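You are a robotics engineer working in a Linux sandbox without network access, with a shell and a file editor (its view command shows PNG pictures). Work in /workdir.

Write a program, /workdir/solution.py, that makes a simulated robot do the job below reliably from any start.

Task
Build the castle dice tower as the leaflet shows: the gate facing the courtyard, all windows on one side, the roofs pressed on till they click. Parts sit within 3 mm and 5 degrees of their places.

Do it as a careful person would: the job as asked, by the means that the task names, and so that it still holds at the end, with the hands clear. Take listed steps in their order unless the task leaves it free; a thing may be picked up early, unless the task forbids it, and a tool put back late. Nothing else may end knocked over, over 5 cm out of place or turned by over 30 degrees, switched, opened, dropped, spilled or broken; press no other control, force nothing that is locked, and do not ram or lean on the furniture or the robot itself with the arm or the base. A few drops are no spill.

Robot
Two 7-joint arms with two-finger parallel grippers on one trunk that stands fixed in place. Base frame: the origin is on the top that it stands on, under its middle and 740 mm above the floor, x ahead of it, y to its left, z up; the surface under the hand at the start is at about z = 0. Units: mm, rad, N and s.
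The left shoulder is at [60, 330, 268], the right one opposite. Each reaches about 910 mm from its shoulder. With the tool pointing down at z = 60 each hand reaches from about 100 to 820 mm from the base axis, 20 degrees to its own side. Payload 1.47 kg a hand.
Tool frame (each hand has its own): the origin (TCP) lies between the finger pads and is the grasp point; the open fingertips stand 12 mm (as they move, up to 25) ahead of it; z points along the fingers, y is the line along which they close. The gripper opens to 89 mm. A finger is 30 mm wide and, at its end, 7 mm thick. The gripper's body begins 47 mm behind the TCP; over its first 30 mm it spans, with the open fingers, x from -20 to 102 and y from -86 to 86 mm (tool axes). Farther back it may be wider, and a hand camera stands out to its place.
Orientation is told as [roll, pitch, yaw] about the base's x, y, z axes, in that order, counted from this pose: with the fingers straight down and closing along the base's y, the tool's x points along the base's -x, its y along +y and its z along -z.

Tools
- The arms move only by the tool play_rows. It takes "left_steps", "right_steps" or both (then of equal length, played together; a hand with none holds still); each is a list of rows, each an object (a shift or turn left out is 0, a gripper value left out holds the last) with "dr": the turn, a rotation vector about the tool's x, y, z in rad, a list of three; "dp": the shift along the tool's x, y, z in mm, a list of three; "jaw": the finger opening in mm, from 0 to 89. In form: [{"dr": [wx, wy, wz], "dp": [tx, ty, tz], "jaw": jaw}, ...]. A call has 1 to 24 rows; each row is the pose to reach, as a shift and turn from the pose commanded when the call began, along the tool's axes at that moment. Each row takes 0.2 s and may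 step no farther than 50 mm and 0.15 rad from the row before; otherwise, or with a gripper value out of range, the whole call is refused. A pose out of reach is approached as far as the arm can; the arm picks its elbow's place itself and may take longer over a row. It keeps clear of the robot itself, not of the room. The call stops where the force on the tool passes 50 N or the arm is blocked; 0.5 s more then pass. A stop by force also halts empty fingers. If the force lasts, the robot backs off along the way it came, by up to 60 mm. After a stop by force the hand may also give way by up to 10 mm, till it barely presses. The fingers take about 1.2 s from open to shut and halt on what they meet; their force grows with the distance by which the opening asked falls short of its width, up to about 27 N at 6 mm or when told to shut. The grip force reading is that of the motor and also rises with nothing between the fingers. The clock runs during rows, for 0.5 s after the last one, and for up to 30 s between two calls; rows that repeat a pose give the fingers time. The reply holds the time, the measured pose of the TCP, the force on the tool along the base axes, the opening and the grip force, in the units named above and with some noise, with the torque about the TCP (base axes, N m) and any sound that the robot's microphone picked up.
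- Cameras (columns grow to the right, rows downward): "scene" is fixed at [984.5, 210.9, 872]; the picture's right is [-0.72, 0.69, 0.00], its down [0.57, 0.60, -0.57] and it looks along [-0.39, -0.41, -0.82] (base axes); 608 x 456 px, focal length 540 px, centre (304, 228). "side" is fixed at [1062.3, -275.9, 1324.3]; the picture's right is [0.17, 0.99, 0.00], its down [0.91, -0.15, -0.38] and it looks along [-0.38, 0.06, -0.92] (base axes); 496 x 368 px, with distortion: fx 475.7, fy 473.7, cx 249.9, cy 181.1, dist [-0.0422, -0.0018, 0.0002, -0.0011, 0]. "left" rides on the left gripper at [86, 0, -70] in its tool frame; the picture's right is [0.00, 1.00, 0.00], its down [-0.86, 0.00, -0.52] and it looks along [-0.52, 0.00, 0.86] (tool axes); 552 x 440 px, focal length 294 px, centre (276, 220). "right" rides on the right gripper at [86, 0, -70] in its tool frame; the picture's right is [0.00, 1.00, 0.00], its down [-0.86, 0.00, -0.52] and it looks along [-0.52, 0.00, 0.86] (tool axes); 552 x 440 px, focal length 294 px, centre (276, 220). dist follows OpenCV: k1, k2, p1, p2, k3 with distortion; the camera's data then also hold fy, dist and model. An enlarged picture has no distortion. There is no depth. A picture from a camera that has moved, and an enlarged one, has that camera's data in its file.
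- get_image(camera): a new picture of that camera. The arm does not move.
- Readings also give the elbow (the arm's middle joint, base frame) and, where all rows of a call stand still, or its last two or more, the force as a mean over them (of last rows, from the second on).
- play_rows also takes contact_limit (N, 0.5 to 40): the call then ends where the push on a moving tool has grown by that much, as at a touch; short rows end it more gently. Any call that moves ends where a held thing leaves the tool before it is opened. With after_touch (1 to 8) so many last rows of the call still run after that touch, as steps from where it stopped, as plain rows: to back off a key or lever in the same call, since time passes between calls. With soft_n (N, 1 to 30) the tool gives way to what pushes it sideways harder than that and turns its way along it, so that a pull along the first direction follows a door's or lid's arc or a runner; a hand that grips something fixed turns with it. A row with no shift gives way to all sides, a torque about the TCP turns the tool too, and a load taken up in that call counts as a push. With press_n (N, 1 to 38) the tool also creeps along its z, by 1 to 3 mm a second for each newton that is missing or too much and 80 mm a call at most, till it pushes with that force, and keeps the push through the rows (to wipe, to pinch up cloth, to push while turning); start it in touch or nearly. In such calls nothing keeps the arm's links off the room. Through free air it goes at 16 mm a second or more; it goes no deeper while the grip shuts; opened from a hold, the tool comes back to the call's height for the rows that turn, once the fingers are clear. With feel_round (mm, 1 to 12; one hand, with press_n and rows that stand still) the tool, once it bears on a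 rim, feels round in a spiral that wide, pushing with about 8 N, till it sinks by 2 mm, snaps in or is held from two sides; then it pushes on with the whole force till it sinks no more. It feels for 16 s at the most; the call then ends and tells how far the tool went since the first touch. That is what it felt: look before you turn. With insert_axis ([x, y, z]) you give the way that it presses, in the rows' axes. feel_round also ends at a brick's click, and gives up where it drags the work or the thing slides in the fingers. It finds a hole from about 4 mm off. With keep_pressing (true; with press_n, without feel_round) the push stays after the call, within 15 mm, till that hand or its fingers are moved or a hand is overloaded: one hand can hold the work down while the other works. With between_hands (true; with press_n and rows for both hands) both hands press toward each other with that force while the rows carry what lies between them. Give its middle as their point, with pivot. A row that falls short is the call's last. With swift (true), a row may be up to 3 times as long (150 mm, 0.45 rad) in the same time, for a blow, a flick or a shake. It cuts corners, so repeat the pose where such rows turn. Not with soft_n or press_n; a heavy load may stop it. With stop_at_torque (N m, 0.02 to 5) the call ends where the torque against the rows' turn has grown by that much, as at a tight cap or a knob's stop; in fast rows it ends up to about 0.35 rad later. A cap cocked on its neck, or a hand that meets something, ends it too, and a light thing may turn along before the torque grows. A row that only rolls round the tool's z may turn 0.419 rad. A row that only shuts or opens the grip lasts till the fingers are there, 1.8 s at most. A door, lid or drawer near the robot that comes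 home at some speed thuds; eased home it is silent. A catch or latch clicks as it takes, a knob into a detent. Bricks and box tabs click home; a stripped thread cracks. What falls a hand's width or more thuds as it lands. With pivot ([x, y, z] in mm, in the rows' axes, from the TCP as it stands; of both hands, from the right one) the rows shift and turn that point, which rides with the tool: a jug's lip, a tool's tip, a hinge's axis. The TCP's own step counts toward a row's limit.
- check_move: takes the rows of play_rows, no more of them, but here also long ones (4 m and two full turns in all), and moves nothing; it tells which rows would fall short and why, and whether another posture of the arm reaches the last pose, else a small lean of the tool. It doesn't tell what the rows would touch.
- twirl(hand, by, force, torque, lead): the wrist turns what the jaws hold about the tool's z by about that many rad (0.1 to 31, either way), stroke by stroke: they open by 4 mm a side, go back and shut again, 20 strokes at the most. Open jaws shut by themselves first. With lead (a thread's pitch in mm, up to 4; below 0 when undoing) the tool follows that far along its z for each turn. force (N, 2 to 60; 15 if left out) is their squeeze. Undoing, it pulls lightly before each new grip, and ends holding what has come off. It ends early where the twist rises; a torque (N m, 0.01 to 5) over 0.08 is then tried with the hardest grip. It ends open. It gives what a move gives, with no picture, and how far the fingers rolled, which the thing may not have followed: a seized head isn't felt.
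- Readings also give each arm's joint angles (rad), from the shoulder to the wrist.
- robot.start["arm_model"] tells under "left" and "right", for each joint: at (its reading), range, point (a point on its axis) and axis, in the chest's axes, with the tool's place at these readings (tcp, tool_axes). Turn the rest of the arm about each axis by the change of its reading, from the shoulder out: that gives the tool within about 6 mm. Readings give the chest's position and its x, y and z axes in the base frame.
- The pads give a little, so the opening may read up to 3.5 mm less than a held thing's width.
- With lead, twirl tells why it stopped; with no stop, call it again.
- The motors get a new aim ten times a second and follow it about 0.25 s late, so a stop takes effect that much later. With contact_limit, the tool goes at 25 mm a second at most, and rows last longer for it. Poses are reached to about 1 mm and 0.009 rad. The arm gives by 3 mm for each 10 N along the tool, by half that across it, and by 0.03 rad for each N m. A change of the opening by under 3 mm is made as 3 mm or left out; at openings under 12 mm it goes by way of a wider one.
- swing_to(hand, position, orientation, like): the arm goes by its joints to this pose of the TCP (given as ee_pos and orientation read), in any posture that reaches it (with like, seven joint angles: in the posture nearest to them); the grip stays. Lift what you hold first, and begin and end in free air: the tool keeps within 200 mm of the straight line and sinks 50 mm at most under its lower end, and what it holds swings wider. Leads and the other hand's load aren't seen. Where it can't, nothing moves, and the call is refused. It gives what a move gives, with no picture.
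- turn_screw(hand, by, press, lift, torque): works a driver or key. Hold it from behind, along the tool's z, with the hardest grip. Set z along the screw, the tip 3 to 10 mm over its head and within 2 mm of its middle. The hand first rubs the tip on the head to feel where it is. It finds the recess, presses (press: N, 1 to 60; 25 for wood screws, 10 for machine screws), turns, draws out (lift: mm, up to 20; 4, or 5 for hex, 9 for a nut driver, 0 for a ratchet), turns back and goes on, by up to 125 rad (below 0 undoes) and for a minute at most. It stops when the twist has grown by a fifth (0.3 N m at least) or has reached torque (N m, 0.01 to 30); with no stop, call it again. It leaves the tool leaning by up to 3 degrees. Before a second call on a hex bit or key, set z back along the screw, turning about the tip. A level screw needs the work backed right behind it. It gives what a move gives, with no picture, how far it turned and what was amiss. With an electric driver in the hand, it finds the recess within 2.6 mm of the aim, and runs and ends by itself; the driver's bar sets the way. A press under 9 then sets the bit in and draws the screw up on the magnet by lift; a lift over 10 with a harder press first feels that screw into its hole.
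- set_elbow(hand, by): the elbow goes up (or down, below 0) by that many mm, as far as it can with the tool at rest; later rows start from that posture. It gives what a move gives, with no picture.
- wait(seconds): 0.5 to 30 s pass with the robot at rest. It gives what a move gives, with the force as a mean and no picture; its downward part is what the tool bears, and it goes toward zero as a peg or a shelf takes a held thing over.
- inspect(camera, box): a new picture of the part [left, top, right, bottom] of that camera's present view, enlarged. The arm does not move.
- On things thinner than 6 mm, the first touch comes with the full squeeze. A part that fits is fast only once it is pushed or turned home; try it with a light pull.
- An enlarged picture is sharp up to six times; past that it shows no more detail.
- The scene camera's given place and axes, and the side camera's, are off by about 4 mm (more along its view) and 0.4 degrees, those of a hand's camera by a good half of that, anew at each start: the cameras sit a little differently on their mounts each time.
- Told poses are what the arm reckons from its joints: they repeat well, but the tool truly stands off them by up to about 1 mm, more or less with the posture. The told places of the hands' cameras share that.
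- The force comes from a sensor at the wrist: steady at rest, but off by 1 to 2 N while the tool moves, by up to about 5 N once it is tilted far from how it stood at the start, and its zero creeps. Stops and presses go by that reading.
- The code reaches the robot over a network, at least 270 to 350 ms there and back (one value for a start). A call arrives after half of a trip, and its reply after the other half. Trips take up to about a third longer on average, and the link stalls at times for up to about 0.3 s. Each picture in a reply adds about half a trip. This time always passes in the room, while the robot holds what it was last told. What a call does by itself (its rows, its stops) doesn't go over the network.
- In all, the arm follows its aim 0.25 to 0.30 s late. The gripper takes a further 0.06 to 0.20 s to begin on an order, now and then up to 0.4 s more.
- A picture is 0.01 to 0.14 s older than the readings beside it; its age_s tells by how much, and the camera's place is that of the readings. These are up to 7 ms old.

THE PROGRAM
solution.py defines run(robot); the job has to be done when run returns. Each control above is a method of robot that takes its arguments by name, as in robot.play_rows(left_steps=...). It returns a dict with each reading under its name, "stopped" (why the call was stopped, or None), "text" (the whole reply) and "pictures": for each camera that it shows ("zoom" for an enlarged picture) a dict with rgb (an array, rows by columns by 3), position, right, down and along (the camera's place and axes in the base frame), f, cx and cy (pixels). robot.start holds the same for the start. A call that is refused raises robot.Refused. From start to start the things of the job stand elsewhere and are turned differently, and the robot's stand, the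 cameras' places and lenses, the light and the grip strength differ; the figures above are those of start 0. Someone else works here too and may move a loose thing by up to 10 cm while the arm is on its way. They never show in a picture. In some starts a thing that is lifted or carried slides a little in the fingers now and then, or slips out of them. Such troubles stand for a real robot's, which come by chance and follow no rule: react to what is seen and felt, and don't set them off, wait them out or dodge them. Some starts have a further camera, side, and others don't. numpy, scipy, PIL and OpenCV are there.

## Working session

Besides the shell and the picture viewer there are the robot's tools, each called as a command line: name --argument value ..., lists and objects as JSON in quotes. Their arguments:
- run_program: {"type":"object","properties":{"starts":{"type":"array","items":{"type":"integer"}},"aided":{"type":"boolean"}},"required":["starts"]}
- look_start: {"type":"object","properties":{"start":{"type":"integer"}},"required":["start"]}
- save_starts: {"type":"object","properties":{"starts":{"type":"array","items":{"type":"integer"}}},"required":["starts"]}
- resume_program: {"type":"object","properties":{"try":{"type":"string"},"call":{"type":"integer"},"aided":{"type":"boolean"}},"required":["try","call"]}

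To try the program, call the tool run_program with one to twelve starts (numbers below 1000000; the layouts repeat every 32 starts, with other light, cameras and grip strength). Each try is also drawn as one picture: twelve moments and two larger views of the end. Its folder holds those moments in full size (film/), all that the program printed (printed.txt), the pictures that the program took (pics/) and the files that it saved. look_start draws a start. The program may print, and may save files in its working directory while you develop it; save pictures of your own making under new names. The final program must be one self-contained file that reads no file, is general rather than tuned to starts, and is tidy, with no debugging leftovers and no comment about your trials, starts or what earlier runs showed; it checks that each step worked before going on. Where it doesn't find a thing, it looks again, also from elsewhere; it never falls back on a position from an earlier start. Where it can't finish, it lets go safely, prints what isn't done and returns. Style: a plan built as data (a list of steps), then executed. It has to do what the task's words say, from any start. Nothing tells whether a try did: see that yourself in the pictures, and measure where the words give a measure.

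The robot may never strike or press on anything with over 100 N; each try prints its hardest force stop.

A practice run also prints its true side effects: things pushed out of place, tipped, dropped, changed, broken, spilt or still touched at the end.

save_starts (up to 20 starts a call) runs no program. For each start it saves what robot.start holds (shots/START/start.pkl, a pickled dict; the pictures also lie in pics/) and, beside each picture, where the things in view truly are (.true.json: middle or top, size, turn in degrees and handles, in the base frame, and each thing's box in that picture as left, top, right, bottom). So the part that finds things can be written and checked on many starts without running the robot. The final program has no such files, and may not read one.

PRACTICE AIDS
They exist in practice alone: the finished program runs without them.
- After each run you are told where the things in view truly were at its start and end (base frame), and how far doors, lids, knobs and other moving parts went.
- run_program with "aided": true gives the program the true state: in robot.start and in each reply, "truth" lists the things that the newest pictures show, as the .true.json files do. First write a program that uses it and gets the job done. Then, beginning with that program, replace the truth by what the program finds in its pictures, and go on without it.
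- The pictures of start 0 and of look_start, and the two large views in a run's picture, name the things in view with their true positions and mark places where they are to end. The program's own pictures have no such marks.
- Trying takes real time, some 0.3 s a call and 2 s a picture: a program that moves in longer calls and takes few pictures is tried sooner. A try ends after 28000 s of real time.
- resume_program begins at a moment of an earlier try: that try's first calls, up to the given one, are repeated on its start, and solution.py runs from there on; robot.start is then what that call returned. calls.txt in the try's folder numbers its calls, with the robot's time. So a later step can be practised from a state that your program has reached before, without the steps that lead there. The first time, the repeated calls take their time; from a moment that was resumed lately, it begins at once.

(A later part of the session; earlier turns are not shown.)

```bash
cd /workdir && wc -l src/*.py && cat dev/mk.sh && cat dev/hook.py && ls runs | tail -20
```

```text
    95 src/a_head.py
   374 src/b_shapes.py
   427 src/c_vision.py
   247 src/d_arm.py
   313 src/e_planner.py
   353 src/f_table.py
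   530 src/g_builder.py
  2339 total
#!/bin/bash
cd /workdir; if [ "$1" = final ]; then cat src/*.py > solution.py; else cat src/*.py dev/hook.py $1 > solution.py; fi
python -c "import solution" && python -m pyflakes solution.py 2>/dev/null | head


# ---- development log
import pickle as _pickle, time as _time, sys as _sys, traceback as _tb
np.set_printoptions(precision=2, suppress=True, linewidth=250)
_LOG, _STATE, _LINES, _print = [], {}, [], print


def print(*a):
    line = ' '.join(map(str, a))
    _LINES.append(line)
    with open('dev.txt', 'a') as f:
        f.write(line + '\n')
    if not line.startswith((' ', '=')):
        _print(line)


class _Proxy:
    def __init__(self, robot):
        self._r, self.start, self.Refused, self.n = robot, robot.start, robot.Refused, _STATE.get('n', 0)

    def __getattr__(self, name):
        def call(**kw):
            self.n += 1
            try:
                r = getattr(self._r, name)(**kw)
            except self.Refused as e:
                self.n -= 1
                print(f'    #{self.n} REFUSED {name} {e}')
                raise
            side = kw.get('hand') or ('left' if 'left_steps' in kw else 'right' if 'right_steps' in kw else None)
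            if side:
                rows = kw.get(side + '_steps', [{}])
                opt = {k: np.round(v, 2).tolist() for k, v in kw.items() if k in ('contact_limit', 'press_n', 'insert_axis', 'soft_n')}
                heard = [l for l in r['text'].split('\n') if l.startswith('heard')]
                who = [f.f_code.co_name for f, _ in _tb.walk_stack(_sys._getframe(1))]
                who = [w for w in who if w not in ('play', 'glide', 'carry', 'w', 'swing', 'bear_down', 'call')][:2]
                print(f"    #{self.n} t{r['t']:.0f} {side[0]} {name[:5]} {'<'.join(who)} n{len(rows)} {opt or ''} p{np.array(r[side + '_ee_pos'])} "
                      f"F{np.array(r[side + '_wrist_force'])} o{r[side + '_opening']} {heard or ''} {(r['stopped'] or '')[:90]}")
            return r
        return call


def _wrap(owner, name, after=None, before=None):
    f = getattr(owner, name) if not isinstance(owner, dict) else owner[name]

    def w(*a, **k):
        b = before(*a, **k) if before else None
        t = _time.process_time()
        r = f(*a, **k)
        if after:
            after(r, b, _time.process_time() - t, *a, **k)
        return r
    w.__name__ = name
    owner.__setitem__(name, w) if isinstance(owner, dict) else setattr(owner, name, w)


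def _v(pose):
    return f"{pose[:3, 3]} h{heading(pose) / DEG:.1f} l{lean(pose) / DEG:.1f}"


def _d(a, b):
    v = to_vector(inv(a) @ b)
    return f"d{v[:3]} r{v[3:] / DEG}"


def _name(shape):
    return next((k for k, s in SHAPES.items() if s is shape), '?')


def _looked(view, b, dt, arm, points=None):
    table = _STATE['table']
    who = [f.f_code.co_name for f, _ in _tb.walk_stack(_sys._getframe(1)) if f.f_code.co_name not in ('w', 'close_up')][0]
    view.entry = dict(n=table.robot.n, who=who, side=arm.side, pose=view.pose, f=view.f, cx=view.centre[0] + .5, cy=view.centre[1] + .5,
                      png=cv2.imencode('.png', view.rgb)[1], mat=view.mat, tool=arm.tool, opening=arm.opening, fits=[],
                      things=[(t.kind, t.pose, t.seat, t is arm.load) for t in table.known()], leaflet=table.leaflet[1])
    _LOG.append(view.entry)
    print(f'    #{table.robot.n} look {len(_LOG) - 1} {who}')


def _fitted(r, b, dt, view, shape, pose, *a, **k):
    who = [f.f_code.co_name for f, _ in _tb.walk_stack(_sys._getframe(1)) if f.f_code.co_name not in ('w', 'close_up')][0]
    if who == 'measure_load' and a[0][0] > 4:
        _STATE.setdefault('wide', []).append(r)
        if len(_STATE['wide']) < 9:
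            return
        r = max(_STATE['wide'], key=lambda x: x.quality + (x is r) * -(0.1 + 0.008 * shape.farthest(pose, r.pose)))
        _STATE['wide'] = []
        print(f'      wide q{r.quality:.2f} {_d(pose, r.pose)}')
    elif who not in ('lock_on', 'settled', 'search', 'calibrate', 'lock_on_askew') and hasattr(view, 'entry'):
        view.entry['fits'].append((who, _name(shape), pose, r.pose, r.quality))
        print(f'      {who} {_name(shape)} q{r.quality:.2f} {_d(pose, r.pose)}')


def _sighted(r, b, dt, table, thing, pose, view, others):
    view.entry['fits'].append(('note', thing.kind, pose, thing.pose, 1))
    print(f'      seen {thing.kind} {_v(thing.pose)}')


def _chosen(r, b, dt, table, thing, goals):
    ways = r
    final = ways and min(apart(ways[-1].end, g) for g in goals) < 1
    if not ways:
        print(f"== {thing.kind} NO WAY w0 from {_v(thing.pose)} ({dt:.0f}s)")
    for way in ways:
        print(f"== {thing.kind} {'RELAY' * (not final)}{'HAND' * (len(ways) > 1)} {way.arm.side} c{way.cost:.1f} tilt {lean(way.source @ way.grip.hold @ DOWN) / DEG:.0f}>"
              f"{lean(way.end @ way.grip.hold @ DOWN) / DEG:.0f} w{way.grip.width} from {_v(way.source)} to {_v(way.end)} ({dt:.0f}s)")


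def _played(r, b, dt, arm, rows, **options):
    if arm.load and 'mouth' in _STATE:
        print(f"         rel {_d(_STATE['mouth'], arm.load.pose)}")


def _enter(table, arm, mouth, fitting, attempt):
    _STATE['mouth'] = mouth


def _leave(r, b, dt, table, arm, mouth, fitting, attempt):
    del _STATE['mouth']
    print(f"   in {arm.load.kind} attempt {attempt} {r} {_d(mouth, arm.load.pose)}")


def _snapshot(table, step=None):
    lens = lambda v: dict(f=v.f, cx=v.centre[0] + .5, cy=v.centre[1] + .5, size=v.size, mat=v.mat)
    _SNAPS[table.robot.n] = dict(n=table.robot.n, things=[dict(vars(t)) for t in table.things], arm_model=table.robot.start['arm_model'],
                                 leaflet=(LEAFLETS.index(table.leaflet[0]), table.leaflet[1]),
                                 arms=[(a.mount, lens(a.lens)) for a in table.arms])
    print(f'   snapshot {table.robot.n}')


def _restore(table, snap):
    for t, d in zip(table.things, snap['things']):
        vars(t).update(d)
    table.leaflet = LEAFLETS[snap['leaflet'][0]], snap['leaflet'][1]
    for a, (mount, lens) in zip(table.arms, snap['arms']):
        a.mount, a.lens.mat, a.settled = mount, lens['mat'], False


_SNAPS = {}
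for _n in ('fetch', 'press', 'turn'):
    _wrap(Builder, _n, None, _snapshot)
_wrap(Arm, 'holds_at', None, lambda arm, pose: print(f'      holds {_d(arm.load.pose, pose)} in tool {(inv(arm.tool) @ pose)[:3, 3]}'))
_wrap(Arm, 'look', _looked)
_wrap(Arm, 'play', _played)
_wrap(globals(), 'fit', _fitted)
_wrap(globals(), 'lock_on', _fitted)
_wrap(globals(), 'lock_on_askew', _fitted)
_wrap(Table, 'note_sighting', _sighted)
_wrap(Table, 'candidates', lambda r, b, dt, table, view, thing, others: print(
    f'      search {thing.kind} {dt:.0f}s', *[f'{x.quality:.2f}@{x.pose[0, 3]:.0f},{x.pose[1, 3]:.0f}' + 'L' * int(lean(x.pose) > .2) for x in r[:6]]))
_wrap(Table, '__init__', lambda r, b, dt, table, *a: _STATE.update(table=table))
_wrap(Table, 'survey', lambda r, b, dt, table: print('   leaflet', LEAFLETS.index(table.leaflet[0]), _v(table.leaflet[1])))
_wrap(Builder, 'choose', _chosen)
_wrap(globals(), 'best_turn', lambda w, b, dt, arms, shape, pose, angle, solids: print(f'== turn {angle / DEG:.1f}', w and f'{w.arm.side} c{w.cost:.1f} by {heading(inv(pose) @ w.end) / DEG:.0f} tilt {lean(w.source @ w.grip.hold @ DOWN) / DEG:.0f}'))
_wrap(globals(), 'plumbed', lambda r, b, dt, view, shape, pose, about: hasattr(view, 'entry') and view.entry['fits'].append(('plumbed', _name(shape), pose, r, 1)))
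_wrap(globals(), 'touches', lambda r, b, dt, arms, tips, solids, shifts=(0,): r and len(arms) > 1 and np.any(shifts) and print(f'== PUSH {shifts[-1]} from {r[0][1][:3, 3]} tilt {lean(r[0][1] @ DOWN) / DEG:.0f}'))
_wrap(Builder, 'carry_between', None, lambda b, hands, along, path: print('== CLASP', path[-1], [(a.side, t[:3, 3], t[:3, 2], t[:3, 0]) for a, t in hands]))
_wrap(Builder, 'shift_both', lambda r, b, dt, t, *a, **k: print('      both', *[(x.tool[:3, 3], x.force) for x in t.arms]))
_wrap(Builder, 'dip_in', _leave, _enter)
_wrap(Builder, 'drop_in', _leave, _enter)
_run = run


def run(robot):
    snap = globals().get('_RESUME')
    if snap:
        _STATE['n'] = snap['n']
    proxy = _Proxy(robot)
    if snap:
        pictures = {side: dict(lens, rgb=np.zeros((*lens['size'][::-1], 3), 'u1'), position=np.zeros(3), right=(1, 0, 0), down=(0, 1, 0), along=(0, 0, 1))
                    for side, (_, lens) in zip(('left', 'right'), snap['arms'])}
        pictures['scene'] = robot.get_image(camera='scene')['pictures']['scene']
        proxy.start = dict(robot.start, arm_model=snap['arm_model'], pictures=pictures)
        if 'left_ee_pos' not in proxy.start:
            proxy.start = dict(proxy.wait(seconds=0.5), arm_model=snap['arm_model'], pictures=pictures)
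        Table.survey = lambda table: _restore(table, snap)
    try:
        _run(proxy)
    finally:
        _pickle.dump(_SNAPS, open('snaps.pkl', 'wb'))
        _pickle.dump(_LOG, open('log.pkl', 'wb'))
        import resource
        print(f'peak MB {resource.getrusage(resource.RUSAGE_SELF).ru_maxrss // 1024} cpu {_time.process_time():.0f}')
034_start155
034_start157
034_start158
034_start159
034_start161
034_start174
034_start185
034_start193
035_start150
036_start150
037_start150
038_start150
039_start10
039_start150
039_start155
039_start161
039_start174
039_start2
039_start36
039_start8
```

```bash
cd /workdir && cat src/f_table.py
```

```text
# ------------------------------------------------------------------ what is on the table

GROUNDS = {"courtyard": COURT_TOP, "orange tray": TRAY_FLOOR, "white tray": TRAY_FLOOR}
OVERVIEW = 285.0  # the tool's height for a look over the table
FAINT, DOUBTFUL, SEEN, GOOD, CERTAIN = 0.33, 0.45, 0.62, 0.72, 0.88  # qualities of a fit


@dataclass(eq=False)
class Thing:
    kind: str
    home: str  # the ground on which to look for it first
    pose: np.ndarray = None  # where it was last seen
    known: bool = False  # whether it is still taken to be there
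    seat: np.ndarray = None  # its place in the courtyard's frame, once it is built in
    berth: np.ndarray = None  # where it was first seen
    missed: bool = False  # whether camera or fingers failed at it as it lies
    pushed: tuple = ()  # the directions in which it was pushed without moving
    clicked: bool = False

    @property
    def shape(self):
        return SHAPES[self.kind]

    @property
    def middle(self):
        return apply(self.pose, self.shape.middle)

    @property
    def fallen(self):
        """Whether it is a part with corners that no longer stands."""
        return bool(self.shape.turns) and lean(self.pose) > 0.2

    @property
    def flat(self):
        """Whether it is a thin part that lies on its face."""
        return bool(self.shape.nips) and abs(self.pose[2, 1]) > 0.75


class Table:
    """Keeps track of the things on the table and moves the arms among them."""

    def __init__(self, robot, things):
        self.robot, self.things = robot, things
        readings = dict(robot.start)
        self.arms = [Arm(robot, side, readings) for side in ("left", "right")]
        self.arms[0].twin, self.arms[1].twin = self.arms[1].parked_bulk(), self.arms[0].parked_bulk()
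        self.stand = stand_shape(), np.eye(4)
        self.leaflet = headroom_shape(), np.eye(4)
        self.scene = View(robot.start["pictures"]["scene"])
        self.courtyard = self.all("courtyard")[0]
        self.courtyard.seat = np.eye(4)

    def all(self, kind):
        return [thing for thing in self.things if thing.kind == kind]

    def known(self, *but):
        return [thing for thing in self.things if thing.known and thing not in but]

    def built(self):
        return [thing for thing in self.things if thing.seat is not None and thing is not self.courtyard]

    def solids(self, *but):
        holders = [(thing.shape.holder, thing.berth) for thing in self.things
                   if thing.shape.holder and thing.berth is not None and lean(thing.berth) < 0.2]
        return [(thing.shape, thing.pose) for thing in self.known(*but)] + holders + [self.stand, self.leaflet]

    def occluders(self, arm, *but):
        return self.solids(*but) + [(fingers_shape(round(arm.opening)), arm.tool)]

    def ground(self, point):
        """The level of what a loose part would stand on at the point."""
        for thing in self.known():
            if thing.kind in GROUNDS and (np.abs(apply(inv(thing.pose), point)) < thing.shape.corners.max(0))[:2].all():
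                return GROUNDS[thing.kind]
        return 0.0

    def afloat(self, shape, pose):
        """A measured pose, raised if it lies a little in the ground."""
        return max(pose, shape.stood(pose, self.ground(apply(pose, shape.middle))), key=lambda pose: pose[2, 3])

    def relocate(self, thing, pose):
        """Notes where a thing is; what is built on the courtyard goes with it, and a tray's holders with the tray."""
        tray = thing.kind in GROUNDS and thing is not self.courtyard
        pose = levelled(pose) if tray else pose
        if thing.pose is None:
            thing.berth = pose
        elif thing is self.courtyard:
            for part in self.built():
                part.pose = pose @ inv(thing.pose) @ part.pose
        elif tray:
            pose = min(pose, pose @ frame(yaw=np.pi), key=partial(angle_between, thing.pose))
            for part in self.things:
                if part.home == thing.kind and part.berth is not None:
                    part.berth = pose @ inv(thing.pose) @ part.berth
        thing.pose, thing.known = pose, True

    # ---- getting about

    def park(self, *but):
        for arm in self.arms:
            if not (arm in but or arm.resting or self.move(arm, arm.rest)):
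                raise Trouble(f"the {arm.side} arm cannot get out of the way")

    def travel(self, arm, goal):
        """Parks the other arm and moves this one to the goal, if need be by way of its own resting place."""
        self.park(arm)
        if not (self.move(arm, goal) or (self.move(arm, arm.rest) and self.move(arm, goal))):
            arm.goal = goal
            raise Trouble(f"the {arm.side} arm finds no clear way")

    def move(self, arm, goal):
        """Takes the hand to the goal by a clear way; tells whether there was one."""
        arm.goal = goal
        if norm(arm.tool[:3, 3] - goal[:3, 3]) > 15 or angle_between(arm.tool, goal) > 0.15:
            busy = [other.bulk(other.joints, other.opening) for other in self.arms
                    if not (other is arm or other.resting)]
            rise, postures = next(routes(arm, goal, self.solids(arm.load) + busy), (0, None))
            if not postures:
                return False
            if rise:
                arm.glide(shifted(arm.tool, rise * UP))
            for joints in postures:
                arm.swing(joints)
        if norm(arm.tool[:3, 3] - goal[:3, 3]) > 4 or angle_between(arm.tool, goal) > 0.03:
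            arm.glide(goal)
        return True

    def hover_over(self, point):
        """Brings a hand high above the point, with its camera looking down on it; gives that arm, or None."""
        options, ring = [], Shape.circle(*point[:2], 45, 55, 12)
        for arm in [arm for arm in self.arms if arm.load] or self.arms:
            outward = np.arctan2(*(point - arm.chain.points[0])[1::-1])
            turns, tilts = np.array(list(product(np.arange(-90, 91, 30) * DEG, (0, 0.25, 0.5)))).T
            tools = np.array([frame((*point[:2], 0), outward, -tilt) @ frame(OVERVIEW * UP, np.pi + turn) @ DOWN
                              for turn, tilt in zip(turns, tilts)]) @ frame((0.2 * OVERVIEW, 0, 0))
            solids = self.solids(arm.load)
            shown = np.array([unhidden(ring, eye, solids).mean() for eye in (tools @ arm.mount)[:, :3, 3]])
            costs = posture_costs(arm, tools, 89, solids, least=20) + np.abs(turns) + 4 * tilts + 6 * (1 - shown)
            options.append((costs.min() + norm(point - arm.tool[:3, 3]) / 300, tools[costs.argmin()], arm))
        cost, tool, arm = min(options, key=lambda option: option[0])
        if not np.isfinite(cost):
            return None
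        self.travel(arm, tool)
        if not arm.load and arm.opening < 80:
            arm.jaw(89)
        return arm

    # ---- finding things

    def candidates(self, view, thing, others):
        """Where the thing may be in the view, in any of the ways it can lie; the likeliest first."""
        ground = (lambda point: 0.0) if thing.kind in GROUNDS else self.ground
        shape, missing = thing.shape, [other for other in self.all(thing.kind) if not other.known]
        count = 5 + 3 * len(missing)
        found = [result for rest in shape.rests for result in search(view, shape, rest, ground, others, count)]
        found += [lock_on(view, shape, other.berth, 4, others) for other in missing
                  if other.berth is not None and view.inside(view.project(other.berth[:3, 3]))]
        return sorted(found, key=lambda result: 0.03 * lean(result.pose) - result.quality)

    def is_free(self, view, thing, pose):
        """Whether no other known part takes up that room, and none of the same look shows at that spot."""
        shape, middle = thing.shape, apply(pose, thing.shape.middle)
        inside = apply(pose, [(solid.mean(0) + corner) / 2 for solid in shape.solids for corner in solid])
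        sight_line = middle + np.outer(np.arange(-20, 21, 2), middle - view.eye) / norm(middle - view.eye)
        for other in self.known(thing):
            if thing.kind not in GROUNDS and other.kind not in GROUNDS:
                alike = other.shape.colour == shape.colour and abs(lean(other.pose) - lean(pose)) < 0.3
                gaps = [other.shape.distance(apply(inv(other.pose), points)).min() for points in (inside, sight_line)]
                if gaps[0] < -1 or (alike and gaps[1] < 2):
                    return False
        return True

    def note_sighting(self, thing, pose, view, others):
        if thing.shape.ramp is not None and lean(pose) < 0.2:
            pose = storey_turn(view, thing.shape, pose, others, thing.pose if thing.known else None)
        before = np.inf if thing.pose is None else thing.middle
        self.relocate(thing, pose)
        if thing.flat:
            thing.pose = self.bedded(thing, view, others)
        if norm((thing.middle - before)[:2]) > 10:
            thing.missed, thing.pushed = False, ()

    def bedded(self, thing, view, others):
        """A flat part's pose, moved along the line of sight till it rests on the ground, or on a rim or holder."""
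        def rested(slope_x, slope_y, rise):
            ray = middle - view.eye
            tilt = from_vector(np.r_[middle + ray * rise / ray[2], np.arctan([slope_y, -slope_x, 0])])
            return tilt @ shifted(thing.pose, -middle)

        shape, middle, ground = thing.shape, thing.middle, self.ground(thing.middle)
        points = apply(thing.pose, np.concatenate([np.linspace(a, b, 30) for a, b in shape.edges]))
        gap = points[:, 2].min() - ground
        if gap > 2:
            return thing.pose
        levels = np.arange(1, COURT_TOP + 1)
        probes = points[:, None] * (1, 1, 0) + np.outer(levels - 1.1, UP)
        beds = self.solids(*[part for part in self.things if part.kind not in GROUNDS])
        inside = np.min([bed.distance(apply(inv(pose), probes)) for bed, pose in beds], 0) < -1
        lifts = np.maximum((inside * levels).max(1), ground) - points[:, 2]
        plain = rested(0, 0, -gap)
        if lifts.max() + gap < 3:
            return plain
        plane = np.c_[(points - middle)[:, :2], np.ones(len(points))]
        propped = rested(*linprog((0, 0, 1), -plane, -lifts, bounds=(None, None)).x)
        plain_fit, propped_fit = (lock_on(view, shape, pose, 1, others) for pose in (plain, propped))
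        return propped if propped_fit.quality > plain_fit.quality - 0.05 else plain

    def close_up(self, arm, thing, pose, others):
        """An enlarged picture of where the thing should be, and its best fit in that."""
        view = arm.look(thing.shape.surroundings(pose, 20))
        result = lock_on(view, thing.shape, pose, 4, others)
        if result.quality < CERTAIN:
            rivals = [rival for rival in self.candidates(view, thing, others) if self.is_free(view, thing, rival.pose)]
            if rivals and rivals[0].quality > result.quality + 0.05:
                result = rivals[0]
        if FAINT / 2 < result.quality < GOOD:
            askew = lock_on_askew(view, thing.shape, result.pose, others)
            lowest = apply(askew.pose, thing.shape.corners)[:, 2].min() - self.ground(askew.pose[:3, 3])
            if askew.quality > max(result.quality + 0.12, GOOD) and -6 < lowest < 16 and lean(askew.pose) > 0.12:
                result = askew
        return view, result

    def take_stock(self, arm, view, kind):
        """Notes the missing things of this kind that the view shows; a doubtful one gets a closer picture."""
        wanted = [thing for thing in self.all(kind) if not thing.known]
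        doubts = 2 + len(wanted)
        others = self.occluders(arm, *self.built() * (kind in GROUNDS))
        for result in self.candidates(view, wanted[0], others):
            if not wanted or result.quality < FAINT or not self.is_free(view, wanted[0], result.pose):
                continue
            best_view = view
            if result.quality < CERTAIN and kind not in GROUNDS:
                doubts -= 1
                if doubts < 0:
                    break
                best_view, result = self.close_up(arm, wanted[0], result.pose, others)
            if result.quality > (DOUBTFUL if kind in GROUNDS else SEEN) and self.is_free(view, wanted[0], result.pose):
                self.note_sighting(wanted.pop(), result.pose, best_view, others)

    def is_gone(self, arm, view, thing):
        """Whether the thing ought to show in the view, and shows neither there nor in a closer picture."""
        shape, others = thing.shape, self.occluders(arm, thing)
        points = apply(thing.pose, shape.samples(apply(inv(thing.pose), view.eye), shape.radius / 10)[0])
        if (view.inside(view.project(points)) & unhidden(points, view.eye, others)).mean() < 0.65:
            return False
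        if lock_on(view, shape, thing.pose, 3, others).quality > SEEN:
            return False
        return lock_on(arm.look(shape.surroundings(thing.pose, 15)), shape, thing.pose, 3, others).quality < DOUBTFUL

    def overview(self, place, things):
        """Looks down on the place for whichever of the things are missing."""
        arm = self.hover_over(place)
        if arm:
            view = arm.look(Shape.circle(*place[:2], 0, 185))
            known = self.known()
            for thing in self.known(arm.load, *self.built()):
                thing.known = not self.is_gone(arm, view, thing)
            missing = [thing for thing in self.things if thing in things + known and not thing.known]
            for kind in dict.fromkeys(thing.kind for thing in missing):
                self.take_stock(arm, view, kind)

    def seek(self, things, hints=()):
        """Looks at the hinted places, at the things' last places and ever farther round, till all are found."""
        if all(thing.known for thing in things):
            return
        places = list(hints) + [thing.middle for thing in things if thing.pose is not None and not thing.known]
        grounds = [thing for thing in self.known() if thing.kind in GROUNDS]
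        places += [ground.middle for ground in sorted(grounds, key=lambda ground: ground.kind != things[0].home)]
        places += [*Shape.circle(*places[0], 130, 4), *Shape.circle(*places[0], 320, 7)]
        for k, place in enumerate(places):
            if all(thing.known for thing in things):
                return
            if all(norm((place - earlier)[:2]) > 60 for earlier in places[:k]) and place[0] > 100:
                self.overview(place, things)
        for thing in things:
            if not thing.known:
                raise Trouble(f"the {thing.kind} cannot be found")

    def sight(self, arm, thing):
        """Measures the pose of a loose thing from close by."""
        others = self.occluders(arm, thing)
        view, result = self.close_up(arm, thing, thing.pose, others)
        if result.quality < (DOUBTFUL if thing.shape.farthest(thing.pose, result.pose) < 3 else SEEN):
            thing.known, thing.missed = False, thing.fallen
            raise Trouble(f"the {thing.kind} is not where it was")
        self.note_sighting(thing, result.pose, view, others)

    def hints(self, scene, kind):
        """Where the scene camera suggests that a ground lies, with the mat round it."""
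        def merit(result):
            border = SHAPES[kind].surroundings(result.pose, 30) * (1, 1, 0)
            return result.quality + 0.5 * scene.tinge("mat", border).mean()

        found = sorted(self.candidates(scene, self.all(kind)[0], []), key=merit, reverse=True)
        return [result.pose[:3, 3] for result in found[:4]] or [np.array([480.0, 0.0, 0.0])]

    def survey(self):
        """Finds the leaflet, the courtyard, the trays and the parts on them."""
        self.park()
        self.scene = scene = View(self.robot.get_image(camera="scene")["pictures"]["scene"])
        hints = {kind: self.hints(scene, kind) for kind in GROUNDS}
        tents = [find_tent([scene], shape, facing(hints["courtyard"][0])) for shape in LEAFLETS]
        shape, tent = max(zip(LEAFLETS, tents), key=lambda pair: pair[1].quality)
        self.leaflet = shape, tent.pose
        self.seek([self.courtyard], hints["courtyard"])
        views = [scene] + [arm.look() for arm in self.arms if not arm.resting]
        self.leaflet = shape, find_tent(views, shape, np.array([[*tent.pose[:2, 3], heading(tent.pose)]])).pose
        for kind in GROUNDS:
            self.seek([thing for thing in self.things if thing.home == kind], hints[kind][:1])

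    # ---- finding room

    def tray_spots(self, thing):
        grid = product(*[np.linspace(-1, 1, 20) * (half - min(thing.shape.radius, 30)) for half in (128, 115)])
        grid = np.array([(x, y, TRAY_FLOOR) for x, y in grid])
        return np.concatenate([apply(tray.pose, grid) for tray in self.known(self.courtyard) if tray.kind in GROUNDS])

    def mat_spots(self, thing):
        grid = np.array(list(product(range(300, 700, 15), range(-500, 500, 15), (0,))))
        patch = np.concatenate([Shape.circle(0, 0, 0, share * thing.shape.radius + 10) for share in (0.3, 1)])
        return grid[self.scene.tinge("mat", grid[:, None] + patch).mean(1) > 0.7]

    def roomiest(self, thing, spots, solids):
        """A few of the spots that have room for the part, roomy and handy ones first."""
        room = np.min([other.distance(apply(inv(pose), spots + 4 * UP)) for other, pose in solids], 0)
        detour = norm(spots - self.courtyard.middle, axis=1) + 0.3 * norm(spots - thing.middle, axis=1)
        best = []
        for k in np.argsort(detour - 4 * np.minimum(room, thing.shape.radius + 50)):
            if room[k] > min(thing.shape.radius, 30) and all(norm(spots[k] - spot) > 55 for spot in best):
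                best.append(spots[k])
        return best[:7]

    def vacant(self, thing, spots, poses):
        """The part on each of the spots, turned as in each of the poses, where it touches nothing."""
        shape = thing.shape
        places = [shape.stood(shifted(pose, spot - apply(pose, shape.middle)), spot[2])
                  for spot, pose in product(spots, poses)]
        places = np.reshape(places, (-1, 4, 4))
        points = np.concatenate([shape.middle + share * (shape.wires - shape.middle) for share in (1, 0.6, 0.2)])
        footprints = carried(places, np.c_[points, np.full(len(points), 6)])
        footprints[..., 2] = TRAY_FLOOR + 6
        return list(places[clearance(footprints, self.solids(thing)) > 0])

    def free_places(self, thing, rests):
        """Poses to set a part down in, lying in one of these ways: on a tray, a stray part also on the mat."""
        trays = [tray for tray in self.known(self.courtyard) if tray.kind in GROUNDS]
        spots = self.roomiest(thing, self.tray_spots(thing), self.solids(thing, *trays))
        if apart(thing.pose, thing.berth) > 10 or angle_between(thing.pose, thing.berth) > 0.5:
            spots += self.roomiest(thing, self.mat_spots(thing), self.solids(thing))
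        poses = [frame(yaw=yaw) @ rest for yaw, rest in product(np.arange(0, 360, 30) * DEG, rests)]
        return self.vacant(thing, spots, poses)
```

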